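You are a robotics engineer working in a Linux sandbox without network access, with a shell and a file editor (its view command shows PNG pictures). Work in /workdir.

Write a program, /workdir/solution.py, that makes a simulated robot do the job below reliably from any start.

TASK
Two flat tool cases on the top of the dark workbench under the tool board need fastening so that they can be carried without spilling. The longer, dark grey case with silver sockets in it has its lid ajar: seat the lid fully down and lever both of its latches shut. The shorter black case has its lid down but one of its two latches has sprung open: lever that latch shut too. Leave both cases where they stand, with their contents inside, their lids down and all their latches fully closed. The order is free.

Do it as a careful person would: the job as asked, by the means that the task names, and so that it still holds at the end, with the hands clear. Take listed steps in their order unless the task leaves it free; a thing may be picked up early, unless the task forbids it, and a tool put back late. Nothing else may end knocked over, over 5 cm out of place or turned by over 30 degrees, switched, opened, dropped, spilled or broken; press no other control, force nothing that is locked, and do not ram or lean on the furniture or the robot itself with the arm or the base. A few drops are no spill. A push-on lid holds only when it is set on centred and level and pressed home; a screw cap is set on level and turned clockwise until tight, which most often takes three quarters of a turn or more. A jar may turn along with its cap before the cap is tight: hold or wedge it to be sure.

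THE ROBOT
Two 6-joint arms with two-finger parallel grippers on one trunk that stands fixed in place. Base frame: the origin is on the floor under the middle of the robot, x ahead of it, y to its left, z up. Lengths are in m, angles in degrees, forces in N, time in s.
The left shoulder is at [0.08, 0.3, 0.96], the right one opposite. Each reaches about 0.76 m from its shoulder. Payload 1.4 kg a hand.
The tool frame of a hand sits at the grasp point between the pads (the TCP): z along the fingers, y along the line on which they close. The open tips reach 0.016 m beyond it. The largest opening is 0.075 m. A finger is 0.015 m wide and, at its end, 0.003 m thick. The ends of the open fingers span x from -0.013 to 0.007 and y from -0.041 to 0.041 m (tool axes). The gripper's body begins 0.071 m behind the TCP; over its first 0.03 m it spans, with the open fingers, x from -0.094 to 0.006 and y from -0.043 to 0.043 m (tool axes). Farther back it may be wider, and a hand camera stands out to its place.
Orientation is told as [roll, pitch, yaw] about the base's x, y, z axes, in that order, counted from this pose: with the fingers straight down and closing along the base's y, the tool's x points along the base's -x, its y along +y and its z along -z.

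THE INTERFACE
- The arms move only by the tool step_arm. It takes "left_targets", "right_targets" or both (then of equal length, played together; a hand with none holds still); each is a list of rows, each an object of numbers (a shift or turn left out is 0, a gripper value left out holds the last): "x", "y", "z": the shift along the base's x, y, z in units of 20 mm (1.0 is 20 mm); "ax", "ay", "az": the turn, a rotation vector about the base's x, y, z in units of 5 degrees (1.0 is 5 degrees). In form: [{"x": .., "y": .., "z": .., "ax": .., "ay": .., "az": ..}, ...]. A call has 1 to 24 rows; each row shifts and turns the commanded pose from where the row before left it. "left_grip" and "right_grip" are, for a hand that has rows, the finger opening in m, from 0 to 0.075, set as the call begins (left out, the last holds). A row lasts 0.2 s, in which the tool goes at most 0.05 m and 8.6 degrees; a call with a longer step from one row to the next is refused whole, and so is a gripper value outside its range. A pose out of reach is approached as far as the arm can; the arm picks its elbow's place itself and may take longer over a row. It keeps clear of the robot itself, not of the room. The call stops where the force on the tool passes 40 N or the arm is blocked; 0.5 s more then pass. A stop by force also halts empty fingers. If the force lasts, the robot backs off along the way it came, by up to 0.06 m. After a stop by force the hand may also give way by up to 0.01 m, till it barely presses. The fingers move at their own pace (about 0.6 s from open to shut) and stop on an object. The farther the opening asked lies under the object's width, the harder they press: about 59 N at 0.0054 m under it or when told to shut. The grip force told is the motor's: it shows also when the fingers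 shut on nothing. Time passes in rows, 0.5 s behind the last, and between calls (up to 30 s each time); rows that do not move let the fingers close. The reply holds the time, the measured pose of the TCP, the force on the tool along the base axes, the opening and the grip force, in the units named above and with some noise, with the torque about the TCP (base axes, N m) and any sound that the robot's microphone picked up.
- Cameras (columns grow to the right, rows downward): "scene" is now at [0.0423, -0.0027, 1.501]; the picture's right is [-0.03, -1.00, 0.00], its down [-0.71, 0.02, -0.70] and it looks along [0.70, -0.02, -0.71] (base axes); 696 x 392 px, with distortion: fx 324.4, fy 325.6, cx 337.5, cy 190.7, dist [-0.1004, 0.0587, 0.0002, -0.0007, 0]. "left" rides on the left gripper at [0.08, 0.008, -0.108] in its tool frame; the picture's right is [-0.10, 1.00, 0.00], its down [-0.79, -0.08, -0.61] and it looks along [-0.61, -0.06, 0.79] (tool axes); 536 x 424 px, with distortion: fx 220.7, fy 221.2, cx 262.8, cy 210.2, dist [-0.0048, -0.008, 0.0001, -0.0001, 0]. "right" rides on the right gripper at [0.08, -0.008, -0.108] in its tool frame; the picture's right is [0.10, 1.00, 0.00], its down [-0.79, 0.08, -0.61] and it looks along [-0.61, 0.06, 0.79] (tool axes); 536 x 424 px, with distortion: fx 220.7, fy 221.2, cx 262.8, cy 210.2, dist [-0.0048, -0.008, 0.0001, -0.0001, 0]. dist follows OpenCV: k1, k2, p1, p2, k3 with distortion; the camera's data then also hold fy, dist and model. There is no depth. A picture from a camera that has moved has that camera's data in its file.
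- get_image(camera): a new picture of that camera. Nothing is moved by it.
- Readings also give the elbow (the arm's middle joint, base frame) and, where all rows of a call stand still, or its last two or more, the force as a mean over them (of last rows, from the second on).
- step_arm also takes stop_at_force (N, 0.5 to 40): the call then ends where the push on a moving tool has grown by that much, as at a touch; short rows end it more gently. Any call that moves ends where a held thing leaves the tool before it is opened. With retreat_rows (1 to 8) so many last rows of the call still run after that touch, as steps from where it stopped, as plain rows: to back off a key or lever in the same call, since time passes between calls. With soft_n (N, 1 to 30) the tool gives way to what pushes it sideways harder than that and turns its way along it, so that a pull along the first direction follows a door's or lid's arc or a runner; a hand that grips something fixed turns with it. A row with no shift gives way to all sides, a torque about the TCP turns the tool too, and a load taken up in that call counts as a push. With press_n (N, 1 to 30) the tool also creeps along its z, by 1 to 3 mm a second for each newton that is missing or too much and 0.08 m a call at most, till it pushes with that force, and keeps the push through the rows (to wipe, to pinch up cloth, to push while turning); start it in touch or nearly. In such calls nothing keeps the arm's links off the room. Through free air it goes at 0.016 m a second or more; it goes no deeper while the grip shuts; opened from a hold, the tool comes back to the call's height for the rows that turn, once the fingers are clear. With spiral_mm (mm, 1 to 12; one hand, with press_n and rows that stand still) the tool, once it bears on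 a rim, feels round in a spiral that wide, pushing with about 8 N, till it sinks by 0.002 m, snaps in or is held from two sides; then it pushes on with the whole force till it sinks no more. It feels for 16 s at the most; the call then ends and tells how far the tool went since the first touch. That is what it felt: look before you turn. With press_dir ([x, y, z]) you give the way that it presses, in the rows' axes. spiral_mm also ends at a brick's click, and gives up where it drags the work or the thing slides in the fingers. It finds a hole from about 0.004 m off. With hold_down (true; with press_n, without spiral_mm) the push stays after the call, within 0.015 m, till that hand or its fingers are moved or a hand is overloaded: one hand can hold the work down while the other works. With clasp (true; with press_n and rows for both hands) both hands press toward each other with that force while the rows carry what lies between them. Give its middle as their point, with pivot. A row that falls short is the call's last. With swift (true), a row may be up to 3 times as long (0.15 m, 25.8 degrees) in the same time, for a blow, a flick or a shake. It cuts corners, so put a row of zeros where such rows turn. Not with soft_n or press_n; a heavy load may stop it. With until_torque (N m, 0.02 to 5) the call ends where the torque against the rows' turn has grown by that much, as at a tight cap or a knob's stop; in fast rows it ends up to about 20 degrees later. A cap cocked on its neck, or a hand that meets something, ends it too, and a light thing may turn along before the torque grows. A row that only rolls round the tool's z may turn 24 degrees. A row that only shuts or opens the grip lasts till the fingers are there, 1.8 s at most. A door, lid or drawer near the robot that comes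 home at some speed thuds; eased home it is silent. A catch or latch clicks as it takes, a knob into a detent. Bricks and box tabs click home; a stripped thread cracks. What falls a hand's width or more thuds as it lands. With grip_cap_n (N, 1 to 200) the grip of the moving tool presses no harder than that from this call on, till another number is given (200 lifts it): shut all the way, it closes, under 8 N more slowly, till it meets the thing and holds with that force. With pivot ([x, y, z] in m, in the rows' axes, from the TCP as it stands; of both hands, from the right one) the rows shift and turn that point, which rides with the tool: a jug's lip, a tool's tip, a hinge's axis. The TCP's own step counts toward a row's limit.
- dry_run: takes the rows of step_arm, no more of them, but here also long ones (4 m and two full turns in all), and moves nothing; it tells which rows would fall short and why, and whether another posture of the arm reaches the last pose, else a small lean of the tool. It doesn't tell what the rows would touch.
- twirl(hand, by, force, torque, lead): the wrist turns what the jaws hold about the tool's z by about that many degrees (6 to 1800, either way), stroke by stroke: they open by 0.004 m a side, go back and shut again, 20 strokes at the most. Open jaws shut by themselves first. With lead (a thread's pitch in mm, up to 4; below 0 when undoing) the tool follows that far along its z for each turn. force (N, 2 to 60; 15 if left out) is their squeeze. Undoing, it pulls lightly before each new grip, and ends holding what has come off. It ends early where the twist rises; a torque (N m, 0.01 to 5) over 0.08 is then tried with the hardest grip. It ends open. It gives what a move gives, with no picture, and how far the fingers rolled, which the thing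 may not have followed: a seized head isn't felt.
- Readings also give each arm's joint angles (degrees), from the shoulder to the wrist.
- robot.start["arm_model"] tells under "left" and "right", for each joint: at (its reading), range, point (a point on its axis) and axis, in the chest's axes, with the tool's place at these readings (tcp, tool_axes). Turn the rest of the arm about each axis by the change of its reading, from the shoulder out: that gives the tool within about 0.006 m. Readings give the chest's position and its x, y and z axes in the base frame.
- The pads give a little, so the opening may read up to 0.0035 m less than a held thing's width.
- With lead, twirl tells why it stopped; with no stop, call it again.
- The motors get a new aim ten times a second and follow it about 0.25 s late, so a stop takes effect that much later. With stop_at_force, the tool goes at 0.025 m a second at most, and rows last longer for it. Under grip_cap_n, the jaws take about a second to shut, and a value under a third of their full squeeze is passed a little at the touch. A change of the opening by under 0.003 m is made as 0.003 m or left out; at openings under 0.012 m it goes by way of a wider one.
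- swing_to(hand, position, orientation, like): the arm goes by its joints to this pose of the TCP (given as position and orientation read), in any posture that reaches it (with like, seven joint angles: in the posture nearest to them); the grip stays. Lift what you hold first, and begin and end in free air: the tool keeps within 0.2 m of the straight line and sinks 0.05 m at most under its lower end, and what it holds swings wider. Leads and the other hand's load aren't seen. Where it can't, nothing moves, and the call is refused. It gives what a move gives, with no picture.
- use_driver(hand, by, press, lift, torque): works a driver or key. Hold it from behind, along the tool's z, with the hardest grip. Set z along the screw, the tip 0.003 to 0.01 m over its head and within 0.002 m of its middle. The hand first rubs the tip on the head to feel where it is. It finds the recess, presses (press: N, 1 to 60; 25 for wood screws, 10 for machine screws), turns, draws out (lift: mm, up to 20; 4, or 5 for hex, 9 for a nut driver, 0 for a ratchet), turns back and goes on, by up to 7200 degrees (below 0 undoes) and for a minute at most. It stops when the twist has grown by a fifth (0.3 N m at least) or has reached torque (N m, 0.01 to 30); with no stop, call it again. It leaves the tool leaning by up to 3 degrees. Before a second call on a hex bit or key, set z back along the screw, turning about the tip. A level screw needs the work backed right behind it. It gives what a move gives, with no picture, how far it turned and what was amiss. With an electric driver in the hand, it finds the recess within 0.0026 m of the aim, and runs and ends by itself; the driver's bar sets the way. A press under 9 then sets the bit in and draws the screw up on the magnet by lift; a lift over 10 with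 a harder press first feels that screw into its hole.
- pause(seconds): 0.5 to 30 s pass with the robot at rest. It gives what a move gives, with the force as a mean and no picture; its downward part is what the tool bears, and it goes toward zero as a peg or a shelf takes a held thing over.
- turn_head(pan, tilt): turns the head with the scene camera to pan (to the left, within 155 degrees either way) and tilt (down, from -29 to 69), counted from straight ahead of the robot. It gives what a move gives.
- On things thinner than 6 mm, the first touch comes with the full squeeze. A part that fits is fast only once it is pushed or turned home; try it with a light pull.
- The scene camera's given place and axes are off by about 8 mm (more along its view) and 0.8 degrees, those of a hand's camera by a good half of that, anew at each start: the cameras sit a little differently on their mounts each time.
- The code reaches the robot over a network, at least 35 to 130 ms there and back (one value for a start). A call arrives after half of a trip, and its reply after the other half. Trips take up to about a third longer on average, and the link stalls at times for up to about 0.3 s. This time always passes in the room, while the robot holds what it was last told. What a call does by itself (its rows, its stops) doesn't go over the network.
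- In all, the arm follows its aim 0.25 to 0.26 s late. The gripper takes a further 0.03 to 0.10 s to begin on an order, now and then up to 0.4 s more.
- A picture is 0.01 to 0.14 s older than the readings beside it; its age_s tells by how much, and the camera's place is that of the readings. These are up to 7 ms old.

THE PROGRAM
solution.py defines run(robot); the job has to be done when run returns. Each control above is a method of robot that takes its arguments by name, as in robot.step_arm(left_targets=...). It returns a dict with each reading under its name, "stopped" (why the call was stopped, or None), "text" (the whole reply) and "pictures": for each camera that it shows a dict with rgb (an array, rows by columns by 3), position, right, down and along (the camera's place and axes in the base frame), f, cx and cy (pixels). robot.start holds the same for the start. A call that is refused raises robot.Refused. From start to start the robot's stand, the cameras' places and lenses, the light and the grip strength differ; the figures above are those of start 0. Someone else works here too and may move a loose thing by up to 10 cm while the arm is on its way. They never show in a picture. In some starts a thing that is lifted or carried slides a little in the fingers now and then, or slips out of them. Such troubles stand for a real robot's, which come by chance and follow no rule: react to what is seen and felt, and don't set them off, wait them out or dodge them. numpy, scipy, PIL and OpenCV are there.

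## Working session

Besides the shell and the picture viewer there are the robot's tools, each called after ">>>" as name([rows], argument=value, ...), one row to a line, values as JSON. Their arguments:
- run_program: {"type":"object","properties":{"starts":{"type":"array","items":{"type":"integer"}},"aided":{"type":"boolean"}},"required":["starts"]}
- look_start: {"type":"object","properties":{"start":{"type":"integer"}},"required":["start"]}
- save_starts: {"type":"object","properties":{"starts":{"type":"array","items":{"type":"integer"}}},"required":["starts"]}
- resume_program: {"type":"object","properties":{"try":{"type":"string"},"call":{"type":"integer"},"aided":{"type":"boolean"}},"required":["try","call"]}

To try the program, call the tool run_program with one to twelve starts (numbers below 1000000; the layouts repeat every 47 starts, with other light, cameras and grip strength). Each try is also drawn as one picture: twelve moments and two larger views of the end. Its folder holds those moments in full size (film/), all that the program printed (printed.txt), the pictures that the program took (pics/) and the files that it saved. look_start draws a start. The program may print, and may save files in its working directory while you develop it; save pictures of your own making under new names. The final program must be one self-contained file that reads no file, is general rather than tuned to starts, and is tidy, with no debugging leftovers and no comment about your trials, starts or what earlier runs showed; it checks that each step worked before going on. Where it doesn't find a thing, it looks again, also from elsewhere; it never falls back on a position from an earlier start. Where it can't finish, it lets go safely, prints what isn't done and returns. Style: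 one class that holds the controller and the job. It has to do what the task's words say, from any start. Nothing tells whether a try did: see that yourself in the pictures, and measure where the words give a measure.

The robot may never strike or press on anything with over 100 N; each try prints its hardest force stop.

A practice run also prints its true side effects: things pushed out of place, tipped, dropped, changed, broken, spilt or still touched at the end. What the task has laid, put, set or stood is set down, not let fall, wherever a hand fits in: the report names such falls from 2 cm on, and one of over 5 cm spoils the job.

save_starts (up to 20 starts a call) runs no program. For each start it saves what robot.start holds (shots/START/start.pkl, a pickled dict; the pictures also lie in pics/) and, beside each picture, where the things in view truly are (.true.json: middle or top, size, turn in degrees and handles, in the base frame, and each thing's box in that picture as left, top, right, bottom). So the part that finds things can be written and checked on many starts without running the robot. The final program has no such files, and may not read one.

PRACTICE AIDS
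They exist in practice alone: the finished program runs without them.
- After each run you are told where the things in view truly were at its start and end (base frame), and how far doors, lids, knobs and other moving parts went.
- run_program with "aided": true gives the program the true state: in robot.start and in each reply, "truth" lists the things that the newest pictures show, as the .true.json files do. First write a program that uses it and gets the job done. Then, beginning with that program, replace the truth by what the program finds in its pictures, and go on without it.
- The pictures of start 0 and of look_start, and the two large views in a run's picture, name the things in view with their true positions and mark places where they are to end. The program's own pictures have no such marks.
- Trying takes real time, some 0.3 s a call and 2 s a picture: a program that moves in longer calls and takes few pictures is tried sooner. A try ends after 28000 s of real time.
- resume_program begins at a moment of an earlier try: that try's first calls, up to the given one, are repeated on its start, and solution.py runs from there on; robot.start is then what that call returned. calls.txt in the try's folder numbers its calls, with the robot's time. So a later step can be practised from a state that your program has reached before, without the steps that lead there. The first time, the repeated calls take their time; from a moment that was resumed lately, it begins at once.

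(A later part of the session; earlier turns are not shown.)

View /workdir/v/a.png

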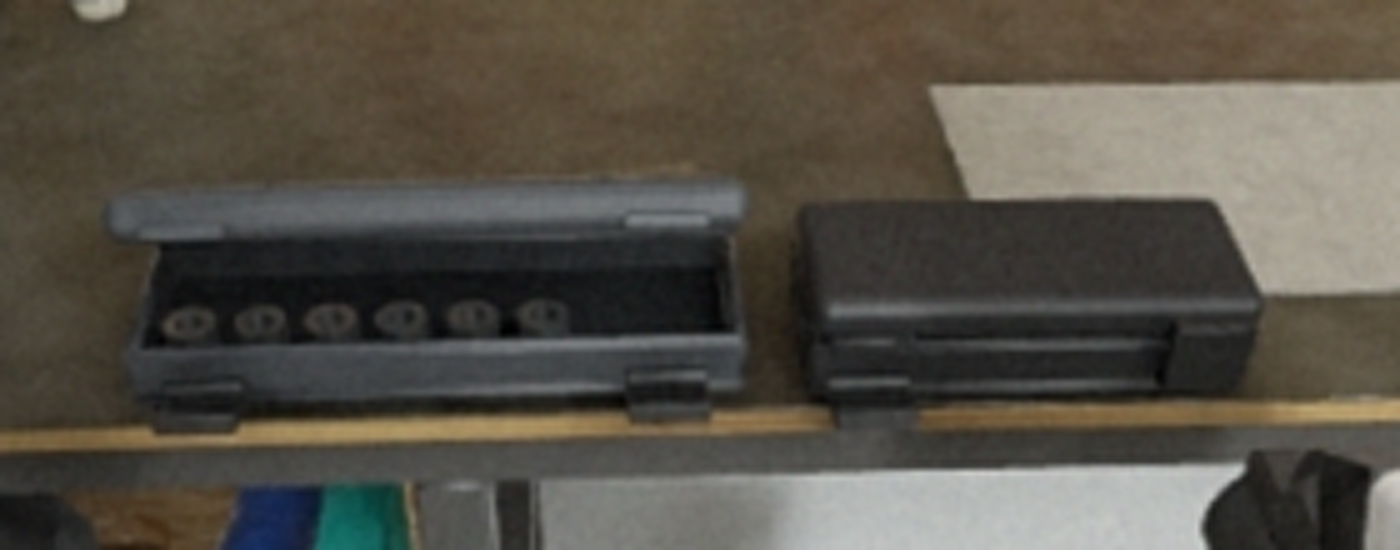

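View /workdir/v/b.png

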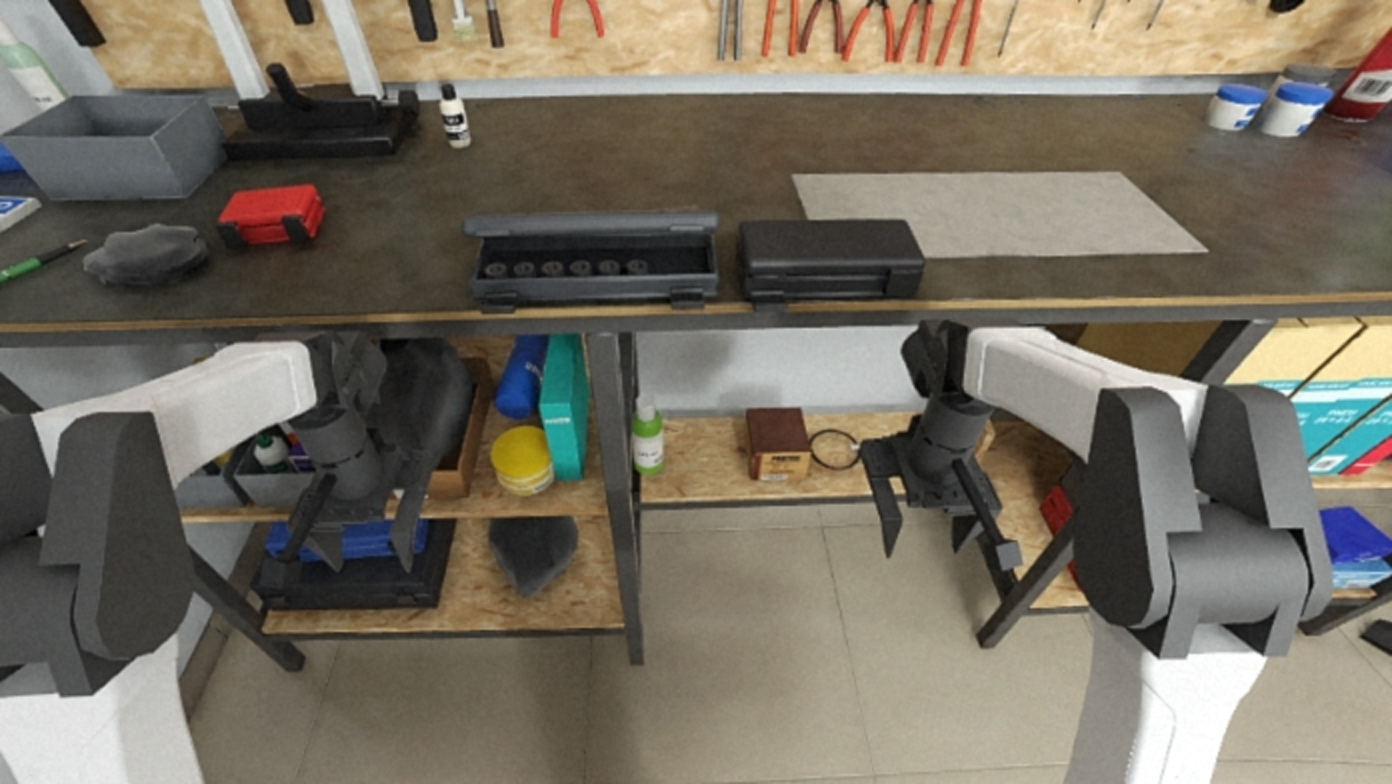

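```bash
cd /workdir; cat > lib.py <<'E'
import json,pickle,cv2,numpy as np
def load(s):
    d=pickle.load(open(f'shots/{s}/start.pkl','rb'))
    T=json.load(open(f'shots/{s}/pics/000_scene.true.json'))['things']
    return d,{t['name']:t for t in T}
def project(c,P):
    P=np.atleast_2d(P)-np.asarray(c['position'])
    x=P@np.asarray(c['right']);y=P@np.asarray(c['down']);z=P@np.asarray(c['along'])
    x=x/z;y=y/z;k1,k2,p1,p2,k3=c['dist'];r=x*x+y*y
    s=1+k1*r+k2*r*r+k3*r**3
    xd=x*s+2*p1*x*y+p2*(r+2*x*x);yd=y*s+p1*(r+2*y*y)+2*p2*x*y
    return np.stack([c['f']*xd+c['cx'],c['fy']*yd+c['cy']],1)
E
python3 -c "
from lib import *
rows=[]
for s in range(0,24):
    d,g=load(s);c=d['pictures']['scene']
    p=project(c,np.array(g['bit case']['centre'])+[0,0.11,0])[0].astype(int)
    im=cv2.copyMakeBorder(c['rgb'][:,:,::-1],200,200,200,200,0)[p[1]+200-45:p[1]+200+45,p[0]+200-135:p[0]+200+135]
    im=cv2.resize(im,None,fx=2,fy=2,interpolation=cv2.INTER_CUBIC)
    cv2.putText(im,str(s),(3,15),0,.5,(0,255,255));rows.append(im)
cv2.imwrite('v/a.png',np.vstack([np.hstack(rows[i:i+3]) for i in range(0,24,3)]))
for s in range(40):
    d,g=load(s);c=d['pictures']['scene'];print(s,c['position'],c['dist'],d['left_position'],d['right_position'],d['pictures']['left']['f'],d['pictures']['left']['rgb'].shape,c['rgb'].shape)
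"
```

```text
0 [ 0.0423 -0.0027  1.501 ] [-0.1004  0.0587  0.0002 -0.0007  0.    ] [0.3983, 0.2996, 0.8857] [0.3977, -0.2998, 0.8845] 220.7 (424, 536, 3) (392, 696, 3)
1 [ 0.0488 -0.0095  1.5144] [-0.1004  0.0587  0.0002 -0.0007  0.    ] [0.3931, 0.2999, 0.8906] [0.3933, -0.2999, 0.8845] 220.7 (424, 536, 3) (392, 696, 3)
2 [0.0506 0.0049 1.5181] [-0.1004  0.0587  0.0002 -0.0007  0.    ] [0.3928, 0.303, 0.8907] [0.3965, -0.2994, 0.8844] 220.7 (424, 536, 3) (392, 696, 3)
3 [ 0.0511 -0.0244  1.5288] [-0.1004  0.0587  0.0002 -0.0007  0.    ] [0.397, 0.3025, 0.8853] [0.3967, -0.2997, 0.8842] 220.7 (424, 536, 3) (392, 696, 3)
4 [ 0.0499 -0.0098  1.5174] [-0.1004  0.0587  0.0002 -0.0007  0.    ] [0.3983, 0.301, 0.8852] [0.3978, -0.2975, 0.884] 220.7 (424, 536, 3) (392, 696, 3)
5 [5.2300e-02 4.0000e-04 1.5225e+00] [-0.1004  0.0587  0.0002 -0.0007  0.    ] [0.3985, 0.302, 0.8862] [0.3981, -0.302, 0.8849] 220.7 (424, 536, 3) (392, 696, 3)
6 [0.04   0.0366 1.5105] [-0.1004  0.0587  0.0002 -0.0007  0.    ] [0.3988, 0.3022, 0.8846] [0.3965, -0.2998, 0.8844] 220.7 (424, 536, 3) (392, 696, 3)
7 [0.0506 0.0221 1.5249] [-0.1004  0.0587  0.0002 -0.0007  0.    ] [0.3972, 0.3032, 0.8863] [0.398, -0.3014, 0.8847] 220.7 (424, 536, 3) (392, 696, 3)
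8 [ 0.0417 -0.01    1.5009] [-0.1004  0.0587  0.0002 -0.0007  0.    ] [0.3985, 0.3005, 0.8849] [0.3983, -0.2991, 0.8846] 220.7 (424, 536, 3) (392, 696, 3)
9 [0.052  0.0206 1.5286] [-0.1004  0.0587  0.0002 -0.0007  0.    ] [0.3992, 0.2992, 0.8854] [0.3975, -0.298, 0.8845] 220.7 (424, 536, 3) (392, 696, 3)
10 [ 0.0388 -0.0142  1.4973] [-0.1004  0.0587  0.0002 -0.0007  0.    ] [0.3974, 0.3004, 0.8852] [0.3977, -0.3027, 0.8842] 220.7 (424, 536, 3) (392, 696, 3)
11 [0.0519 0.0061 1.5218] [-0.1004  0.0587  0.0002 -0.0007  0.    ] [0.3936, 0.3, 0.8875] [0.3976, -0.3013, 0.8846] 220.7 (424, 536, 3) (392, 696, 3)
12 [0.0528 0.0151 1.5281] [-0.1004  0.0587  0.0002 -0.0007  0.    ] [0.3972, 0.2973, 0.886] [0.3983, -0.3016, 0.8847] 220.7 (424, 536, 3) (392, 696, 3)
13 [4.3400e-02 6.0000e-04 1.5026e+00] [-0.1004  0.0587  0.0002 -0.0007  0.    ] [0.3979, 0.3025, 0.8857] [0.3979, -0.3028, 0.8845] 220.7 (424, 536, 3) (392, 696, 3)
14 [ 0.0501 -0.0164  1.5201] [-0.1004  0.0587  0.0002 -0.0007  0.    ] [0.3974, 0.2989, 0.8847] [0.3942, -0.3017, 0.8847] 220.7 (424, 536, 3) (392, 696, 3)
15 [ 5.2400e-02 -1.1000e-03  1.5226e+00] [-0.1004  0.0587  0.0002 -0.0007  0.    ] [0.3977, 0.3026, 0.8852] [0.397, -0.3008, 0.884] 220.7 (424, 536, 3) (392, 696, 3)
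16 [0.0375 0.0324 1.503 ] [-0.1004  0.0587  0.0002 -0.0007  0.    ] [0.3976, 0.2999, 0.8857] [0.3975, -0.3, 0.8847] 220.7 (424, 536, 3) (392, 696, 3)
17 [0.0525 0.0218 1.5319] [-0.1004  0.0587  0.0002 -0.0007  0.    ] [0.3964, 0.3015, 0.8863] [0.3977, -0.303, 0.8845] 220.7 (424, 536, 3) (392, 696, 3)
18 [0.0432 0.0191 1.5059] [-0.1004  0.0587  0.0002 -0.0007  0.    ] [0.3995, 0.2986, 0.8846] [0.3963, -0.2996, 0.8845] 220.7 (424, 536, 3) (392, 696, 3)
19 [ 0.0517 -0.0129  1.5232] [-0.1004  0.0587  0.0002 -0.0007  0.    ] [0.3956, 0.2979, 0.8879] [0.3979, -0.2994, 0.8846] 220.7 (424, 536, 3) (392, 696, 3)
20 [0.049  0.0211 1.5195] [-0.1004  0.0587  0.0002 -0.0007  0.    ] [0.3992, 0.2995, 0.8856] [0.3972, -0.3022, 0.8843] 220.7 (424, 536, 3) (392, 696, 3)
21 [0.0524 0.0229 1.5321] [-0.1004  0.0587  0.0002 -0.0007  0.    ] [0.3972, 0.3021, 0.886] [0.3973, -0.3019, 0.8845] 220.7 (424, 536, 3) (392, 696, 3)
22 [ 0.0533 -0.0158  1.5303] [-0.1004  0.0587  0.0002 -0.0007  0.    ] [0.3964, 0.3009, 0.8857] [0.397, -0.303, 0.8845] 220.7 (424, 536, 3) (392, 696, 3)
23 [ 0.0435 -0.0225  1.508 ] [-0.1004  0.0587  0.0002 -0.0007  0.    ] [0.3976, 0.3024, 0.886] [0.3981, -0.3015, 0.8844] 220.7 (424, 536, 3) (392, 696, 3)
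24 [0.0521 0.0196 1.5283] [-0.1004  0.0587  0.0002 -0.0007  0.    ] [0.3975, 0.3027, 0.8858] [0.3983, -0.3008, 0.884] 220.7 (424, 536, 3) (392, 696, 3)
25 [0.0538 0.0028 1.5273] [-0.1004  0.0587  0.0002 -0.0007  0.    ] [0.3967, 0.3033, 0.8845] [0.3958, -0.3001, 0.8842] 220.7 (424, 536, 3) (392, 696, 3)
26 [ 0.0423 -0.0198  1.5047] [-0.1004  0.0587  0.0002 -0.0007  0.    ] [0.3977, 0.3029, 0.8857] [0.3982, -0.3027, 0.8847] 220.7 (424, 536, 3) (392, 696, 3)
27 [0.0471 0.0233 1.5162] [-0.1004  0.0587  0.0002 -0.0007  0.    ] [0.3961, 0.3015, 0.8873] [0.398, -0.2975, 0.8842] 220.7 (424, 536, 3) (392, 696, 3)
28 [0.0423 0.0074 1.5014] [-0.1004  0.0587  0.0002 -0.0007  0.    ] [0.3976, 0.2993, 0.8849] [0.3983, -0.3001, 0.8841] 220.7 (424, 536, 3) (392, 696, 3)
29 [0.0413 0.0326 1.5057] [-0.1004  0.0587  0.0002 -0.0007  0.    ] [0.3979, 0.3026, 0.8857] [0.3945, -0.3014, 0.8844] 220.7 (424, 536, 3) (392, 696, 3)
30 [ 0.0463 -0.0224  1.5137] [-0.1004  0.0587  0.0002 -0.0007  0.    ] [0.3979, 0.3027, 0.8881] [0.394, -0.2974, 0.8841] 220.7 (424, 536, 3) (392, 696, 3)
31 [0.0528 0.0189 1.5303] [-0.1004  0.0587  0.0002 -0.0007  0.    ] [0.3993, 0.2996, 0.8848] [0.399, -0.2995, 0.8844] 220.7 (424, 536, 3) (392, 696, 3)
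32 [0.0521 0.0018 1.5218] [-0.1004  0.0587  0.0002 -0.0007  0.    ] [0.398, 0.2994, 0.8847] [0.3967, -0.3004, 0.8844] 220.7 (424, 536, 3) (392, 696, 3)
33 [0.0442 0.0077 1.5047] [-0.1004  0.0587  0.0002 -0.0007  0.    ] [0.3975, 0.3003, 0.8847] [0.3954, -0.3018, 0.8842] 220.7 (424, 536, 3) (392, 696, 3)
34 [ 0.048  -0.0077  1.5121] [-0.1004  0.0587  0.0002 -0.0007  0.    ] [0.3975, 0.2993, 0.8849] [0.3957, -0.2991, 0.8842] 220.7 (424, 536, 3) (392, 696, 3)
35 [ 0.0468 -0.0102  1.5102] [-0.1004  0.0587  0.0002 -0.0007  0.    ] [0.3978, 0.303, 0.8858] [0.3976, -0.3024, 0.8843] 220.7 (424, 536, 3) (392, 696, 3)
36 [ 0.0543 -0.0102  1.5315] [-0.1004  0.0587  0.0002 -0.0007  0.    ] [0.3971, 0.2999, 0.8846] [0.3945, -0.2978, 0.8841] 220.7 (424, 536, 3) (392, 696, 3)
37 [ 0.0459 -0.0289  1.517 ] [-0.1004  0.0587  0.0002 -0.0007  0.    ] [0.3974, 0.2997, 0.8848] [0.3967, -0.3001, 0.8844] 220.7 (424, 536, 3) (392, 696, 3)
38 [ 0.0495 -0.0188  1.5194] [-0.1004  0.0587  0.0002 -0.0007  0.    ] [0.3992, 0.299, 0.8845] [0.3938, -0.2973, 0.8841] 220.7 (424, 536, 3) (392, 696, 3)
39 [0.0447 0.0205 1.5095] [-0.1004  0.0587  0.0002 -0.0007  0.    ] [0.3997, 0.3027, 0.8847] [0.3967, -0.3008, 0.8843] 220.7 (424, 536, 3) (392, 696, 3)
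```

View /workdir/v/a.png

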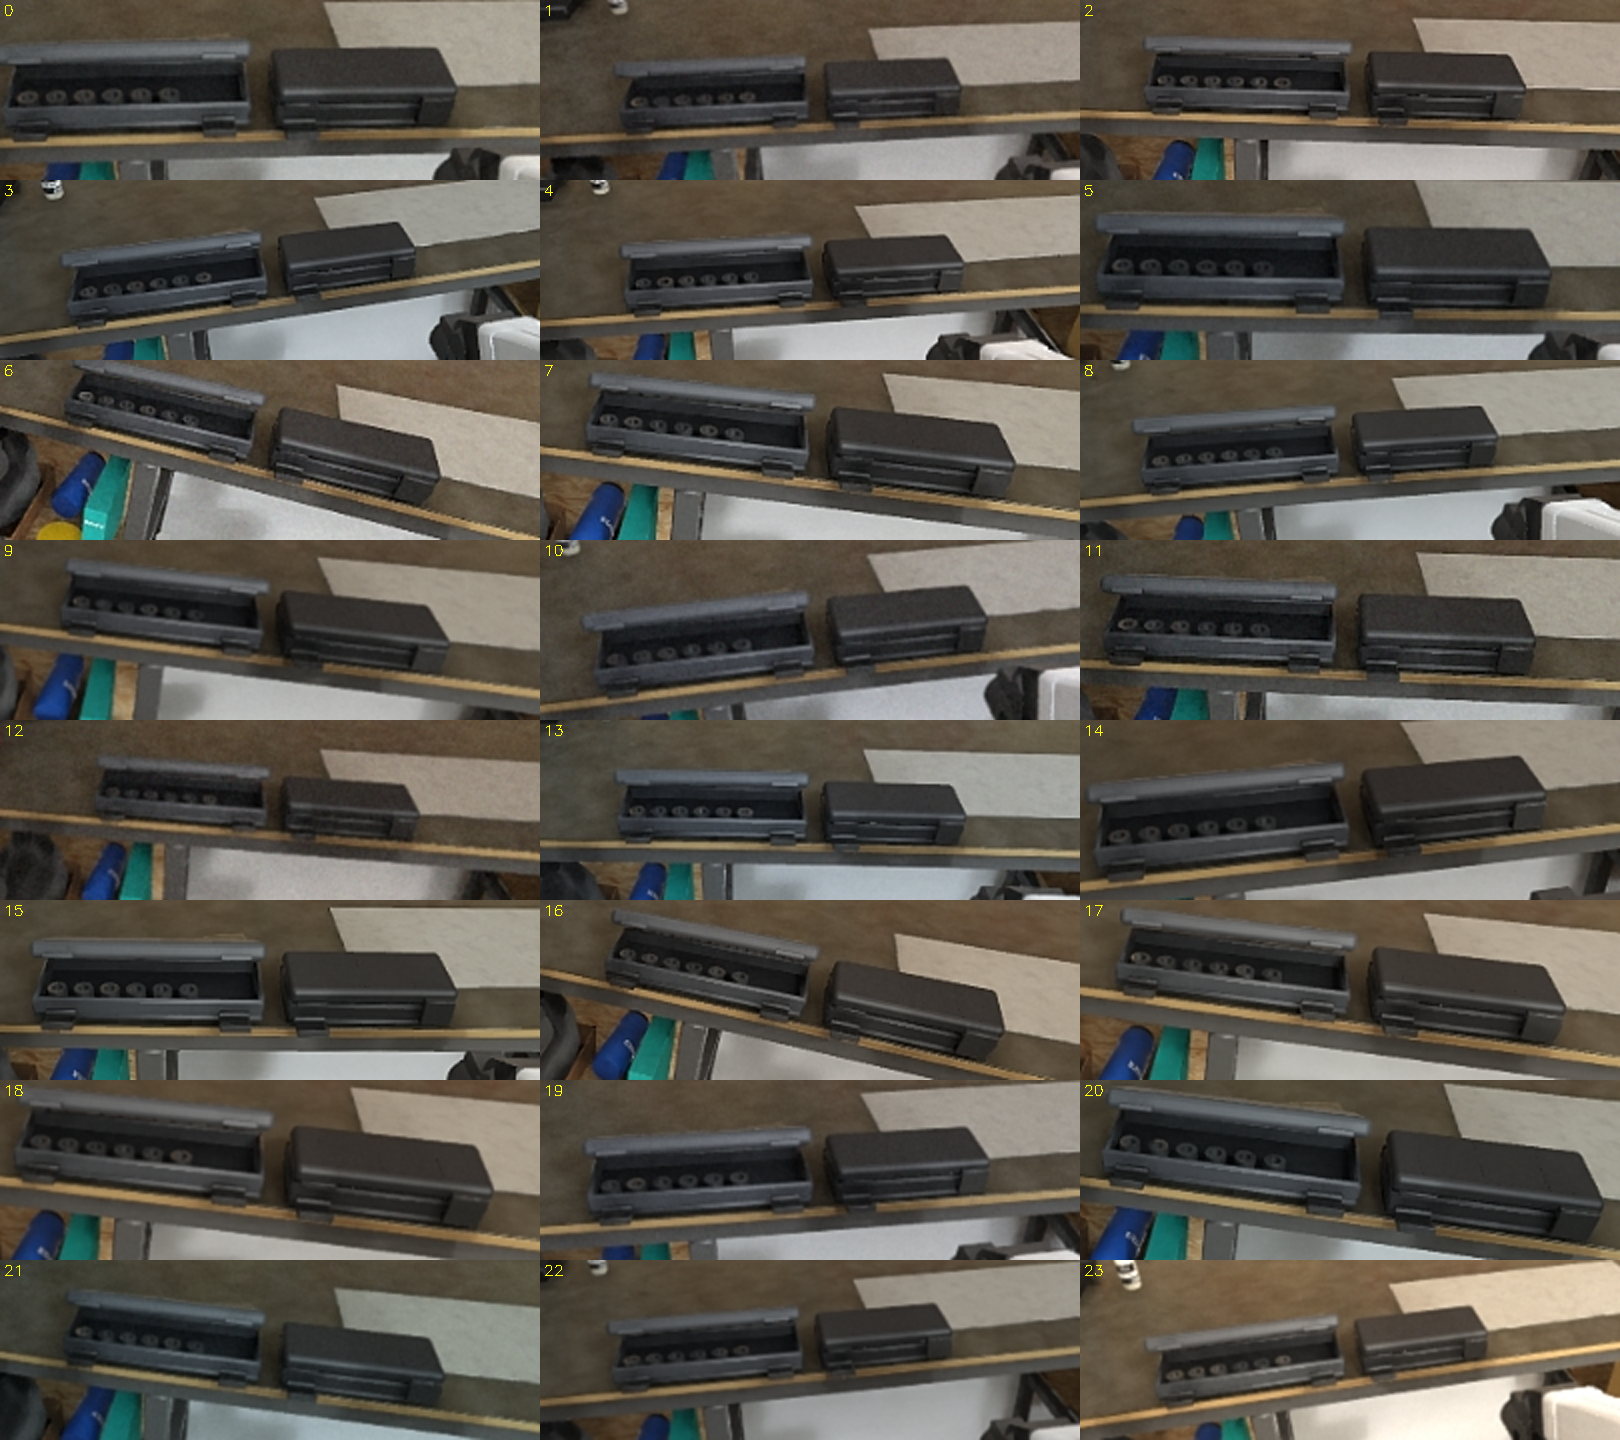

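```bash
cd /workdir; cat > kin.py <<'E'
import numpy as np,pickle
from scipy.spatial.transform import Rotation as Rot
from scipy.optimize import least_squares
D=pickle.load(open('/workdir/shots/0/start.pkl','rb'))
R0=np.diag([-1.,1,-1])
def ori(r,p,y): return Rot.from_euler('xyz',[r,p,y],degrees=True).as_matrix()@R0
def hand(down,yaw,roll):
    "fingers pitched `down` below level, heading yaw, rolled about the fingers"
    return Rot.from_euler('z',yaw,degrees=True).as_matrix()@Rot.from_euler('y',-(90-down),degrees=True).as_matrix()@R0@Rot.from_euler('z',roll,degrees=True).as_matrix()
def fk(h,q,pts=False):
    m=D['arm_model'][h];R=np.eye(3);t=np.zeros(3);P=[]
    for i in range(7):
        a=np.array(m['axis'][i]);p=np.array(m['point'][i])
        P.append(R@p+t+[0,0,.96])
        if i==2: continue
        r=Rot.from_rotvec(a/np.linalg.norm(a)*np.radians(q[i]-m['at'][i])).as_matrix()
        t=t+R@(p-r@p);R=R@r
    pos=R@np.array(m['tcp'])+t+[0,0,.96];Q=R@np.array(m['tool_axes']).T
    return (pos,Q,np.array(P)) if pts else (pos,Q)
def ik(h,p,R,q0=None):
    m=D['arm_model'][h];rg=np.array(m['range']);idx=[0,1,3,4,5,6]
    q=np.array([0,10,0,90,-10,90,0.]) if q0 is None else np.array(q0,float)
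    def f(x):
        q[idx]=x;a,b=fk(h,q)
        return np.r_[a-p,0.2*Rot.from_matrix(b@R.T).as_rotvec()]
    r=least_squares(f,q[idx],bounds=(rg[idx,0],rg[idx,1]),x_scale=50,xtol=1e-10,ftol=1e-12,gtol=1e-12);f(r.x)
    return q.copy(),np.linalg.norm(r.fun)
if __name__=='__main__':
    np.set_printoptions(precision=3,suppress=True,linewidth=200)
    print(fk('left',D['left_joint angles']),ori(*D['left_orientation']))
    for h,p in [('left',(.72,.05,1.125)),('right',(.72,.05,1.125)),('left',(.68,-.13,1.125)),('left',(.68,-.13,1.10)),('right',(.72,-.2,1.125)),('right',(.68,.146,1.1)),('left',(.58,.146,1.1))]:
        sy=.3 if h=='left' else -.3
        yaw0=np.degrees(np.arctan2(p[1]-sy,p[0]-.06))
        for roll in (0,90,-90):
          for down in (-20,0,15,30,45):
            q,e=ik(h,np.array(p),hand(down,yaw0,roll))
            print(h,p,'yaw %.0f'%yaw0,'roll',roll,'down',down,q.round(0),'err %.3f'%e)
E
python3 kin.py
```

```text
(array([0.398, 0.299, 0.886]), array([[-1.   ,  0.005,  0.007],
       [ 0.005,  1.   , -0.002],
       [-0.007, -0.002, -1.   ]])) [[-1.     0.005  0.007]
 [ 0.005  1.    -0.002]
 [-0.007 -0.002 -1.   ]]
left (0.72, 0.05, 1.125) yaw -21 roll 0 down -20 [ 21.  49.   0.  67. -45.  90.  -0.] err 0.000
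left (0.72, 0.05, 1.125) yaw -21 roll 0 down 0 [21. 48.  0. 49. -7. 90. -0.] err 0.000
left (0.72, 0.05, 1.125) yaw -21 roll 0 down 15 [21. 61.  0. 14. 28. 90. -0.] err 0.015
left (0.72, 0.05, 1.125) yaw -21 roll 0 down 30 [21. 59.  0. 14. 36. 90. -0.] err 0.052
left (0.72, 0.05, 1.125) yaw -21 roll 0 down 45 [21. 58.  0. 14. 44. 90. -0.] err 0.091
left (0.72, 0.05, 1.125) yaw -21 roll 90 down -20 [ 25.  56.   0.  63. -49.  94. -92.] err 0.000
left (0.72, 0.05, 1.125) yaw -21 roll 90 down 0 [ 25.  48.   0.  59. -17.  95. -90.] err 0.000
left (0.72, 0.05, 1.125) yaw -21 roll 90 down 15 [ 25.  54.   0.  33.  18.  94. -89.] err 0.000
left (0.72, 0.05, 1.125) yaw -21 roll 90 down 30 [ 25.  61.   0.  14.  40.  93. -89.] err 0.029
left (0.72, 0.05, 1.125) yaw -21 roll 90 down 45 [ 25.  59.   0.  14.  49.  92. -90.] err 0.066
left (0.72, 0.05, 1.125) yaw -21 roll -90 down -20 [ 16.  56.   0.  63. -49.  86.  92.] err 0.000
left (0.72, 0.05, 1.125) yaw -21 roll -90 down 0 [ 16.  48.   0.  59. -17.  85.  90.] err 0.000
left (0.72, 0.05, 1.125) yaw -21 roll -90 down 15 [16. 54.  0. 33. 18. 86. 89.] err 0.000
left (0.72, 0.05, 1.125) yaw -21 roll -90 down 30 [17. 61.  0. 14. 40. 87. 89.] err 0.029
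left (0.72, 0.05, 1.125) yaw -21 roll -90 down 45 [17. 59.  0. 14. 49. 88. 90.] err 0.066
right (0.72, 0.05, 1.125) yaw 28 roll 0 down -20 [ 28.  62.   0.  41. -33.  90.  -0.] err 0.000
right (0.72, 0.05, 1.125) yaw 28 roll 0 down 0 [28. 67.  0. 14.  7. 90. -0.] err 0.011
right (0.72, 0.05, 1.125) yaw 28 roll 0 down 15 [28. 64.  0. 14. 19. 90. -0.] err 0.042
right (0.72, 0.05, 1.125) yaw 28 roll 0 down 30 [28. 62.  0. 14. 29. 90. -0.] err 0.078
right (0.72, 0.05, 1.125) yaw 28 roll 0 down 45 [28. 61.  0. 14. 37. 90. -0.] err 0.115
right (0.72, 0.05, 1.125) yaw 28 roll 90 down -20 [ 24.  72.   0.  32. -34.  86.  91.] err 0.000
right (0.72, 0.05, 1.125) yaw 28 roll 90 down 0 [24. 68.  0. 20.  2. 86. 90.] err 0.000
right (0.72, 0.05, 1.125) yaw 28 roll 90 down 15 [24. 67.  0. 14. 21. 87. 90.] err 0.024
right (0.72, 0.05, 1.125) yaw 28 roll 90 down 30 [24. 64.  0. 14. 32. 89. 90.] err 0.055
right (0.72, 0.05, 1.125) yaw 28 roll 90 down 45 [24. 62.  0. 14. 41. 89. 91.] err 0.090
right (0.72, 0.05, 1.125) yaw 28 roll -90 down -20 [ 32.  72.   0.  32. -34.  94. -91.] err 0.000
right (0.72, 0.05, 1.125) yaw 28 roll -90 down 0 [ 32.  68.   0.  20.   2.  94. -90.] err 0.000
right (0.72, 0.05, 1.125) yaw 28 roll -90 down 15 [ 32.  67.   0.  14.  21.  93. -90.] err 0.024
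right (0.72, 0.05, 1.125) yaw 28 roll -90 down 30 [ 32.  64.   0.  14.  32.  91. -90.] err 0.055
right (0.72, 0.05, 1.125) yaw 28 roll -90 down 45 [ 31.  62.   0.  14.  41.  91. -91.] err 0.090
left (0.68, -0.13, 1.125) yaw -35 roll 0 down -20 [ 35.  66.   0.  33. -30.  90.  -0.] err 0.000
left (0.68, -0.13, 1.125) yaw -35 roll 0 down 0 [35. 68.  0. 14.  6. 90. -0.] err 0.017
left (0.68, -0.13, 1.125) yaw -35 roll 0 down 15 [35. 65.  0. 14. 18. 90. -0.] err 0.048
left (0.68, -0.13, 1.125) yaw -35 roll 0 down 30 [35. 63.  0. 14. 27. 90. -0.] err 0.082
left (0.68, -0.13, 1.125) yaw -35 roll 0 down 45 [35. 61.  0. 14. 35. 90. -0.] err 0.120
left (0.68, -0.13, 1.125) yaw -35 roll 90 down -20 [ 39.  81.   0.  14. -25.  94. -91.] err 0.001
left (0.68, -0.13, 1.125) yaw -35 roll 90 down 0 [ 39.  72.   0.  14.   4.  94. -90.] err 0.006
left (0.68, -0.13, 1.125) yaw -35 roll 90 down 15 [ 39.  67.   0.  14.  19.  92. -90.] err 0.029
left (0.68, -0.13, 1.125) yaw -35 roll 90 down 30 [ 38.  64.   0.  14.  31.  91. -91.] err 0.060
left (0.68, -0.13, 1.125) yaw -35 roll 90 down 45 [ 38.  62.   0.  14.  40.  90. -92.] err 0.095
left (0.68, -0.13, 1.125) yaw -35 roll -90 down -20 [ 31.  81.   0.  14. -25.  86.  91.] err 0.001
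left (0.68, -0.13, 1.125) yaw -35 roll -90 down 0 [31. 72.  0. 14.  4. 86. 90.] err 0.006
left (0.68, -0.13, 1.125) yaw -35 roll -90 down 15 [31. 67.  0. 14. 19. 88. 90.] err 0.029
left (0.68, -0.13, 1.125) yaw -35 roll -90 down 30 [31. 64.  0. 14. 31. 89. 91.] err 0.060
left (0.68, -0.13, 1.125) yaw -35 roll -90 down 45 [31. 62.  0. 14. 40. 90. 92.] err 0.095
left (0.68, -0.13, 1.1) yaw -35 roll 0 down -20 [ 35.  66.   0.  39. -35.  90.  -0.] err 0.000
left (0.68, -0.13, 1.1) yaw -35 roll 0 down 0 [35. 70.  0. 14.  5. 90. -0.] err 0.009
left (0.68, -0.13, 1.1) yaw -35 roll 0 down 15 [35. 67.  0. 14. 17. 90. -0.] err 0.040
left (0.68, -0.13, 1.1) yaw -35 roll 0 down 30 [35. 64.  0. 14. 27. 90. -0.] err 0.074
left (0.68, -0.13, 1.1) yaw -35 roll 0 down 45 [35. 63.  0. 14. 35. 90. -0.] err 0.111
left (0.68, -0.13, 1.1) yaw -35 roll 90 down -20 [ 39.  78.   0.  26. -33.  94. -91.] err 0.000
left (0.68, -0.13, 1.1) yaw -35 roll 90 down 0 [ 39.  71.   0.  21.  -2.  94. -90.] err 0.000
left (0.68, -0.13, 1.1) yaw -35 roll 90 down 15 [ 39.  69.   0.  14.  19.  93. -90.] err 0.022
left (0.68, -0.13, 1.1) yaw -35 roll 90 down 30 [ 38.  66.   0.  14.  30.  91. -90.] err 0.052
left (0.68, -0.13, 1.1) yaw -35 roll 90 down 45 [ 38.  64.   0.  14.  40.  91. -91.] err 0.087
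left (0.68, -0.13, 1.1) yaw -35 roll -90 down -20 [ 31.  78.   0.  25. -33.  86.  91.] err 0.000
left (0.68, -0.13, 1.1) yaw -35 roll -90 down 0 [30. 71.  0. 21. -2. 86. 90.] err 0.000
left (0.68, -0.13, 1.1) yaw -35 roll -90 down 15 [31. 69.  0. 14. 19. 87. 90.] err 0.022
left (0.68, -0.13, 1.1) yaw -35 roll -90 down 30 [31. 66.  0. 14. 30. 89. 90.] err 0.052
left (0.68, -0.13, 1.1) yaw -35 roll -90 down 45 [31. 64.  0. 14. 40. 89. 91.] err 0.087
right (0.72, -0.2, 1.125) yaw 9 roll 0 down -20 [  9.  39.   0.  83. -52.  90.  -0.] err 0.000
right (0.72, -0.2, 1.125) yaw 9 roll 0 down 0 [  9.  36.   0.  69. -15.  90.  -0.] err 0.000
right (0.72, -0.2, 1.125) yaw 9 roll 0 down 15 [ 9. 46.  0. 38. 21. 90. -0.] err 0.000
right (0.72, -0.2, 1.125) yaw 9 roll 0 down 30 [ 9. 56.  0. 14. 44. 90. -0.] err 0.031
right (0.72, -0.2, 1.125) yaw 9 roll 0 down 45 [ 9. 55.  0. 14. 51. 90. -0.] err 0.070
right (0.72, -0.2, 1.125) yaw 9 roll 90 down -20 [  4.  47.   0.  80. -57.  85.  92.] err 0.000
right (0.72, -0.2, 1.125) yaw 9 roll 90 down 0 [  4.  38.   0.  76. -24.  85.  90.] err 0.000
right (0.72, -0.2, 1.125) yaw 9 roll 90 down 15 [ 4. 39.  0. 60.  6. 85. 89.] err 0.000
right (0.72, -0.2, 1.125) yaw 9 roll 90 down 30 [ 4. 57.  0. 14. 48. 86. 88.] err 0.006
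right (0.72, -0.2, 1.125) yaw 9 roll 90 down 45 [ 4. 56.  0. 14. 56. 87. 89.] err 0.044
right (0.72, -0.2, 1.125) yaw 9 roll -90 down -20 [ 14.  47.   0.  80. -57.  95. -92.] err 0.000
right (0.72, -0.2, 1.125) yaw 9 roll -90 down 0 [ 14.  38.   0.  76. -24.  95. -90.] err 0.000
right (0.72, -0.2, 1.125) yaw 9 roll -90 down 15 [ 14.  39.   0.  60.   6.  95. -89.] err 0.000
right (0.72, -0.2, 1.125) yaw 9 roll -90 down 30 [ 13.  57.   0.  14.  48.  94. -88.] err 0.006
right (0.72, -0.2, 1.125) yaw 9 roll -90 down 45 [ 13.  56.   0.  14.  56.  93. -89.] err 0.044
right (0.68, 0.146, 1.1) yaw 36 roll 0 down -20 [ 36.  72.   0.  27. -30.  90.  -0.] err 0.000
right (0.68, 0.146, 1.1) yaw 36 roll 0 down 0 [36. 71.  0. 14.  3. 90. -0.] err 0.017
right (0.68, 0.146, 1.1) yaw 36 roll 0 down 15 [36. 67.  0. 14. 16. 90. -0.] err 0.046
right (0.68, 0.146, 1.1) yaw 36 roll 0 down 30 [36. 65.  0. 14. 25. 90. -0.] err 0.080
right (0.68, 0.146, 1.1) yaw 36 roll 0 down 45 [36. 64.  0. 14. 34. 90. -0.] err 0.117
right (0.68, 0.146, 1.1) yaw 36 roll 90 down -20 [ 32.  83.   0.  14. -27.  87.  91.] err 0.006
right (0.68, 0.146, 1.1) yaw 36 roll 90 down 0 [32. 75.  0. 14.  1. 86. 90.] err 0.007
right (0.68, 0.146, 1.1) yaw 36 roll 90 down 15 [32. 70.  0. 14. 17. 88. 90.] err 0.029
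right (0.68, 0.146, 1.1) yaw 36 roll 90 down 30 [32. 67.  0. 14. 29. 89. 91.] err 0.059
right (0.68, 0.146, 1.1) yaw 36 roll 90 down 45 [32. 65.  0. 14. 38. 90. 91.] err 0.093
right (0.68, 0.146, 1.1) yaw 36 roll -90 down -20 [ 40.  83.   0.  14. -27.  93. -91.] err 0.006
right (0.68, 0.146, 1.1) yaw 36 roll -90 down 0 [ 40.  75.   0.  14.   1.  94. -90.] err 0.007
right (0.68, 0.146, 1.1) yaw 36 roll -90 down 15 [ 40.  70.   0.  14.  17.  92. -90.] err 0.029
right (0.68, 0.146, 1.1) yaw 36 roll -90 down 30 [ 39.  67.   0.  14.  29.  91. -91.] err 0.059
right (0.68, 0.146, 1.1) yaw 36 roll -90 down 45 [ 39.  65.   0.  14.  38.  90. -91.] err 0.093
left (0.58, 0.146, 1.1) yaw -16 roll 0 down -20 [ 16.  18.   0. 123. -71.  90.  -0.] err 0.000
left (0.58, 0.146, 1.1) yaw -16 roll 0 down 0 [ 16.   9.   0. 112. -31.  90.  -0.] err 0.000
left (0.58, 0.146, 1.1) yaw -16 roll 0 down 15 [16. 11.  0. 96. -2. 90. -0.] err 0.000
left (0.58, 0.146, 1.1) yaw -16 roll 0 down 30 [16. 20.  0. 73. 28. 90. -0.] err 0.000
left (0.58, 0.146, 1.1) yaw -16 roll 0 down 45 [16. 42.  0. 26. 67. 90. -0.] err 0.000
left (0.58, 0.146, 1.1) yaw -16 roll 90 down -20 [ 23.  27.   0. 121. -79.  96. -92.] err 0.000
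left (0.58, 0.146, 1.1) yaw -16 roll 90 down 0 [ 23.  13.   0. 118. -41.  97. -90.] err 0.000
left (0.58, 0.146, 1.1) yaw -16 roll 90 down 15 [ 23.  10.   0. 107. -12.  96. -88.] err 0.000
left (0.58, 0.146, 1.1) yaw -16 roll 90 down 30 [ 23.  14.   0.  89.  17.  95. -87.] err 0.000
left (0.58, 0.146, 1.1) yaw -16 roll 90 down 45 [ 22.  25.   0.  62.  48.  94. -86.] err 0.000
left (0.58, 0.146, 1.1) yaw -16 roll -90 down -20 [ 10.  27.   0. 121. -79.  84.  92.] err 0.000
left (0.58, 0.146, 1.1) yaw -16 roll -90 down 0 [ 10.  13.   0. 118. -41.  83.  90.] err 0.000
left (0.58, 0.146, 1.1) yaw -16 roll -90 down 15 [ 10.  10.   0. 107. -12.  84.  88.] err 0.000
left (0.58, 0.146, 1.1) yaw -16 roll -90 down 30 [10. 14.  0. 89. 17. 85. 87.] err 0.000
left (0.58, 0.146, 1.1) yaw -16 roll -90 down 45 [11. 25.  0. 62. 48. 86. 86.] err 0.000
```

```bash
cd /workdir; cat > base.py <<'E'
import numpy as np, pickle, cv2, time
from scipy.spatial.transform import Rotation as Rot
np.set_printoptions(precision=4,suppress=True,linewidth=200)
R0=np.diag([-1.,1,-1])
def ori(o): return Rot.from_euler('xyz',o,degrees=True).as_matrix()@R0
def hand(down,yaw,roll):
    return Rot.from_euler('z',yaw,degrees=True).as_matrix()@Rot.from_euler('y',-(90-down),degrees=True).as_matrix()@R0@Rot.from_euler('z',roll,degrees=True).as_matrix()
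class X:
    def __init__(s,robot):
        s.r=robot;s.last=robot.start;s.log=[];s.n=0
        s.cmd={h:s.pose(h) for h in('left','right')}
        s.truth=robot.start.get('truth')
    def pose(s,h): return np.array(s.last[h+'_position']),ori(s.last[h+'_orientation'])
    def take(s,rep,tag=''):
        s.last={**s.last,**rep}
        if rep.get('truth'): s.truth=rep['truth']
        return rep
    def things(s):
        t=s.truth
        if isinstance(t,dict): t=t.get('things',t)
        return {a['name']:a for a in t}
    def show(s,h,tag=''):
        p,R=s.pose(h);c,Rc=s.cmd[h]
        print(f"{tag:10s} t{s.last['time']:.1f} {h} p{p} err{(p-c)*1000} rot{np.degrees(Rot.from_matrix(R@Rc.T).as_rotvec()).round(1)} F{s.last[h+'_contact_force']} w{s.last[h+'_gripper_width']} stop:{s.last['stopped']}", [l for l in s.last['text'].split('\n') if not l.startswith(('left_','right_','time','chest','head'))])
    def rows(s,h,p,R,n):
        c,Rc=s.cmd[h];d=(np.array(p)-c)/n/0.02;w=np.degrees(Rot.from_matrix(R@Rc.T).as_rotvec())/n/5
        return [dict(x=float(d[0]),y=float(d[1]),z=float(d[2]),ax=float(w[0]),ay=float(w[1]),az=float(w[2]))]*n
    def go(s,tag='',step=0.03,still=0,**k):
        T={h:k.pop(h) for h in('left','right') if h in k};n=1
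        T={h:(np.array(p,float),s.cmd[h][1] if R is None else R) for h,(p,R) in T.items()}
        for h,(p,R) in T.items():
            c,Rc=s.cmd[h]
            n=max(n,int(np.ceil(np.linalg.norm(p-c)/step)),int(np.ceil(np.degrees(Rot.from_matrix(R@Rc.T).magnitude())/7)))
        n=min(n,24-still)
        rep=s.take(s.r.step_arm(**{h+'_targets':s.rows(h,p,R,n)+[dict(x=0.)]*still for h,(p,R) in T.items()},**k))
        for h in T: s.cmd[h]=T[h];s.show(h,tag)
        return rep
    def snap(s,tag,*cams):
        for c in cams:
            rep=s.take(s.r.get_image(camera=c))
            pickle.dump(dict(s.last,pictures=rep['pictures']),open(f'snap_{s.n:02d}_{tag}_{c}.pkl','wb'));s.n+=1
E
cat > exp.py <<'E'
def run(robot):
    x=X(robot)
    print(type(robot.start['truth']), str(robot.start['truth'])[:300])
    rep=x.go('up1',left=((.40,.3,1.0),hand(45,0,0)),right=((.40,-.3,1.0),hand(45,0,0)))
    print(rep.keys(), rep['pictures'].keys()); print(rep['text'])
    x.go('up2',left=((.46,.25,1.16),hand(20,-10,0)),right=((.46,-.25,1.16),hand(20,10,0)))
    x.go('up3',left=((.52,.146,1.19),hand(30,-15,0)),right=((.52,-.15,1.19),hand(30,15,0)))
    x.snap('a','scene','left','right')
    x.go('up4',left=((.54,.16,1.15),hand(20,-15,90)),right=((.54,-.16,1.15),hand(20,15,-90)),left_grip=0.0,right_grip=0.0)
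    x.snap('b','scene','left','right')
    x.go('up5',left=((.53,.16,1.10),hand(0,-15,90)),right=((.53,-.16,1.10),hand(0,15,-90)))
    x.snap('c','scene','left','right')
    x.go('up6',left=((.53,.146,1.10),hand(0,-15,0)),right=((.53,-.13,1.10),hand(0,15,0)))
    x.snap('d','scene','left','right')
    x.go('up7',left=((.53,.16,1.10),hand(0,-15,-90)),right=((.53,-.16,1.10),hand(0,15,90)))
    x.snap('e','scene','left','right')
E
cat base.py exp.py > solution.py
```

```text
(no output)
```

>>> run_program(starts=[0], aided=true)

```text
start 0: the program ran to its end; ended at 17 s after 22 calls; force stops 0; side effects: none; picture: runs/004_start0/film.png
truly, at the start (base frame, m): bit case left latch middle [0.564, -0.13, 1.087], turned to 80.0 degrees (shut 0.0, open 80.0); socket set case lid middle [0.646, 0.05, 1.136], turned to 29.7 degrees (shut 0.0, open 105.0); socket set case left latch middle [0.57, 0.146, 1.087], turned to 80.0 degrees (shut 0.0, open 80.0); socket set case right latch middle [0.57, -0.046, 1.087], turned to 80.0 degrees (shut 0.0, open 80.0); bit case right latch middle [0.576, -0.27, 1.105], turned to 0.0 degrees (shut 0.0, open 80.0); bit case middle [0.622, -0.2, 1.091], turned -90.0 degrees; quarter-inch socket middle [0.614, 0.155, 1.092], turned -90.0 degrees; bit case lid middle [0.623, -0.2, 1.116], turned to -0.0 degrees (shut 0.0, open 105.0); quarter-inch socket middle [0.614, 0.125, 1.092], turned -90.0 degrees; quarter-inch socket middle [0.614, 0.095, 1.092], turned -90.0 degrees; quarter-inch socket middle [0.614, 0.065, 1.092], turned -90.0 degrees; glove tub middle [0.7, 0.207, 0.665], turned -90.0 degrees; socket set case middle [0.632, 0.05, 1.089], turned -90.0 degrees; quarter-inch socket middle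 [0.614, 0.035, 1.092], turned -90.0 degrees; patch kit case right latch middle [0.718, 0.415, 1.1], turned to 0.0 degrees (shut 0.0, open 80.0); pannier bag middle [0.78, 0.387, 0.764], turned -90.0 degrees
truly, at the end (base frame, m): bit case left latch middle [0.564, -0.13, 1.087], turned to 80.0 degrees (shut 0.0, open 80.0); socket set case lid middle [0.646, 0.05, 1.136], turned to 29.7 degrees (shut 0.0, open 105.0); socket set case left latch middle [0.57, 0.146, 1.087], turned to 80.0 degrees (shut 0.0, open 80.0); socket set case right latch middle [0.57, -0.046, 1.087], turned to 80.0 degrees (shut 0.0, open 80.0); quarter-inch socket middle [0.614, 0.155, 1.092], turned -90.0 degrees; quarter-inch socket middle [0.614, 0.125, 1.092], turned -90.0 degrees; bit case middle [0.622, -0.2, 1.091], turned -90.0 degrees; quarter-inch socket middle [0.614, 0.095, 1.092], turned -90.0 degrees; bit case lid middle [0.623, -0.2, 1.116], turned to -0.0 degrees (shut 0.0, open 105.0); bit case right latch middle [0.576, -0.27, 1.105], turned to 0.0 degrees (shut 0.0, open 80.0); quarter-inch socket middle [0.614, 0.065, 1.092], turned -90.0 degrees; quarter-inch socket middle [0.614, 0.035, 1.092], turned -90.0 degrees; socket set case middle [0.632, 0.05, 1.089], turned -90.0 degrees; quarter-inch socket middle [0.614, 0.005, 1.092], turned -90.0 degrees; patch kit case right latch middle [0.718, 0.415, 1.1], turned to 0.0 degrees (shut 0.0, open 80.0); bench mat middle [0.76, -0.443, 1.076], turned -89.0 degrees
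truly, parts that move: bit case left latch turns from 0 (shut) to 80 (open) degrees: 80 at the start, 80 to 80 on the way, 80 at the end; socket set case lid turns from 0 (shut) to 105 (open) degrees: 29.7 at the start, 29.7 to 29.7 on the way, 29.7 at the end; socket set case left latch turns from 0 (shut) to 80 (open) degrees: 80 at the start, 80 to 80 on the way, 80 at the end; socket set case right latch turns from 0 (shut) to 80 (open) degrees: 80 at the start, 80 to 80 on the way, 80 at the end; bit case right latch turns from 0 (shut) to 80 (open) degrees: 0 at the start, 0 to 0 on the way, 0 at the end; bit case lid turns from 0 (shut) to 105 (open) degrees: -0 at the start, -0 to -0 on the way, -0 at the end; patch kit case right latch turns from 0 (shut) to 80 (open) degrees: 0 at the start, 0 to 0 on the way, 0 at the end; patch kit case left latch turns from 0 (shut) to 80 (open) degrees: 0 at the start, 0 to 0 on the way, 0 at the end
2  3.5] rot[-0.3 -0.4 -0. ] F[-4.9, 1.7, -5.0] w0.0749 stop:None ["left joints allow a turn about the tool's z of: [120.0, -110.0]", "right joints allow a turn about the tool's z of: [110.0, -120.0]"]
up3        t5.3 right p[ 0.5197 -0.1499  1.1921] err[-0.3  0.1  2.1] rot[ 0.2 -0.6  0.2] F[-8.0, -3.5, -8.7] w0.0749 stop:None ["left joints allow a turn about the tool's z of: [120.0, -110.0]", "right joints allow a turn about the tool's z of: [110.0, -120.0]"]
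up4        t8.7 left p[0.541  0.1594 1.1457] err[ 1.  -0.6 -4.3] rot[0.2 0.6 0.6] F[5.0, -2.8, 1.9] w0.0 stop:None ["left joints allow a turn about the tool's z of: [30.0, -210.0]", "right joints allow a turn about the tool's z of: [210.0, -30.0]"]
up4        t8.7 right p[ 0.5405 -0.1591  1.1459] err[ 0.5  0.9 -4.1] rot[-0.2  1.  -0.3] F[4.4, 2.5, 2.4] w0.0 stop:None ["left joints allow a turn about the tool's z of: [30.0, -210.0]", "right joints allow a turn about the tool's z of: [210.0, -30.0]"]
up5        t10.0 left p[0.5304 0.1619 1.1065] err[0.4 1.9 6.5] rot[-0.5 -0.5  0.1] F[-0.4, 2.0, 2.8] w0.0 stop:None ["left joints allow a turn about the tool's z of: [20.0, -200.0]", "right joints allow a turn about the tool's z of: [200.0, -20.0]"]
up5        t10.0 right p[ 0.5304 -0.1604  1.1064] err[ 0.4 -0.4  6.4] rot[ 0.6 -0.3  0.2] F[1.1, 0.2, 3.0] w0.0 stop:None ["left joints allow a turn about the tool's z of: [20.0, -200.0]", "right joints allow a turn about the tool's z of: [200.0, -20.0]"]
up6        t13.4 left p[0.5301 0.145  1.0903] err[ 0.1 -1.  -9.7] rot[ 0.4  0.9 -0. ] F[-0.7, -1.4, -2.2] w0.0 stop:None ["left joints allow a turn about the tool's z of: [110.0, -110.0]", "right joints allow a turn about the tool's z of: [110.0, -110.0]"]
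up6        t13.4 right p[ 0.53   -0.1291  1.0915] err[ 0.   0.9 -8.5] rot[-0.6  0.7 -0. ] F[-3.6, -1.8, -3.4] w0.0 stop:None ["left joints allow a turn about the tool's z of: [110.0, -110.0]", "right joints allow a turn about the tool's z of: [110.0, -110.0]"]
up7        t16.8 left p[0.5292 0.1603 1.1047] err[-0.8  0.3  4.7] rot[ 0.2 -0.4  0.1] F[1.2, 0.3, 2.8] w0.0 stop:None ["left joints allow a turn about the tool's z of: [200.0, -20.0]", "right joints allow a turn about the tool's z of: [20.0, -200.0]"]
up7        t16.8 right p[ 0.5294 -0.1597  1.1053] err[-0.6  0.3  5.3] rot[-0.2 -0.6 -0.4] F[0.0, 1.1, 0.6] w0.0 stop:None ["left joints allow a turn about the tool's z of: [200.0, -20.0]", "right joints allow a turn about the tool's z of: [20.0, -200.0]"]
```

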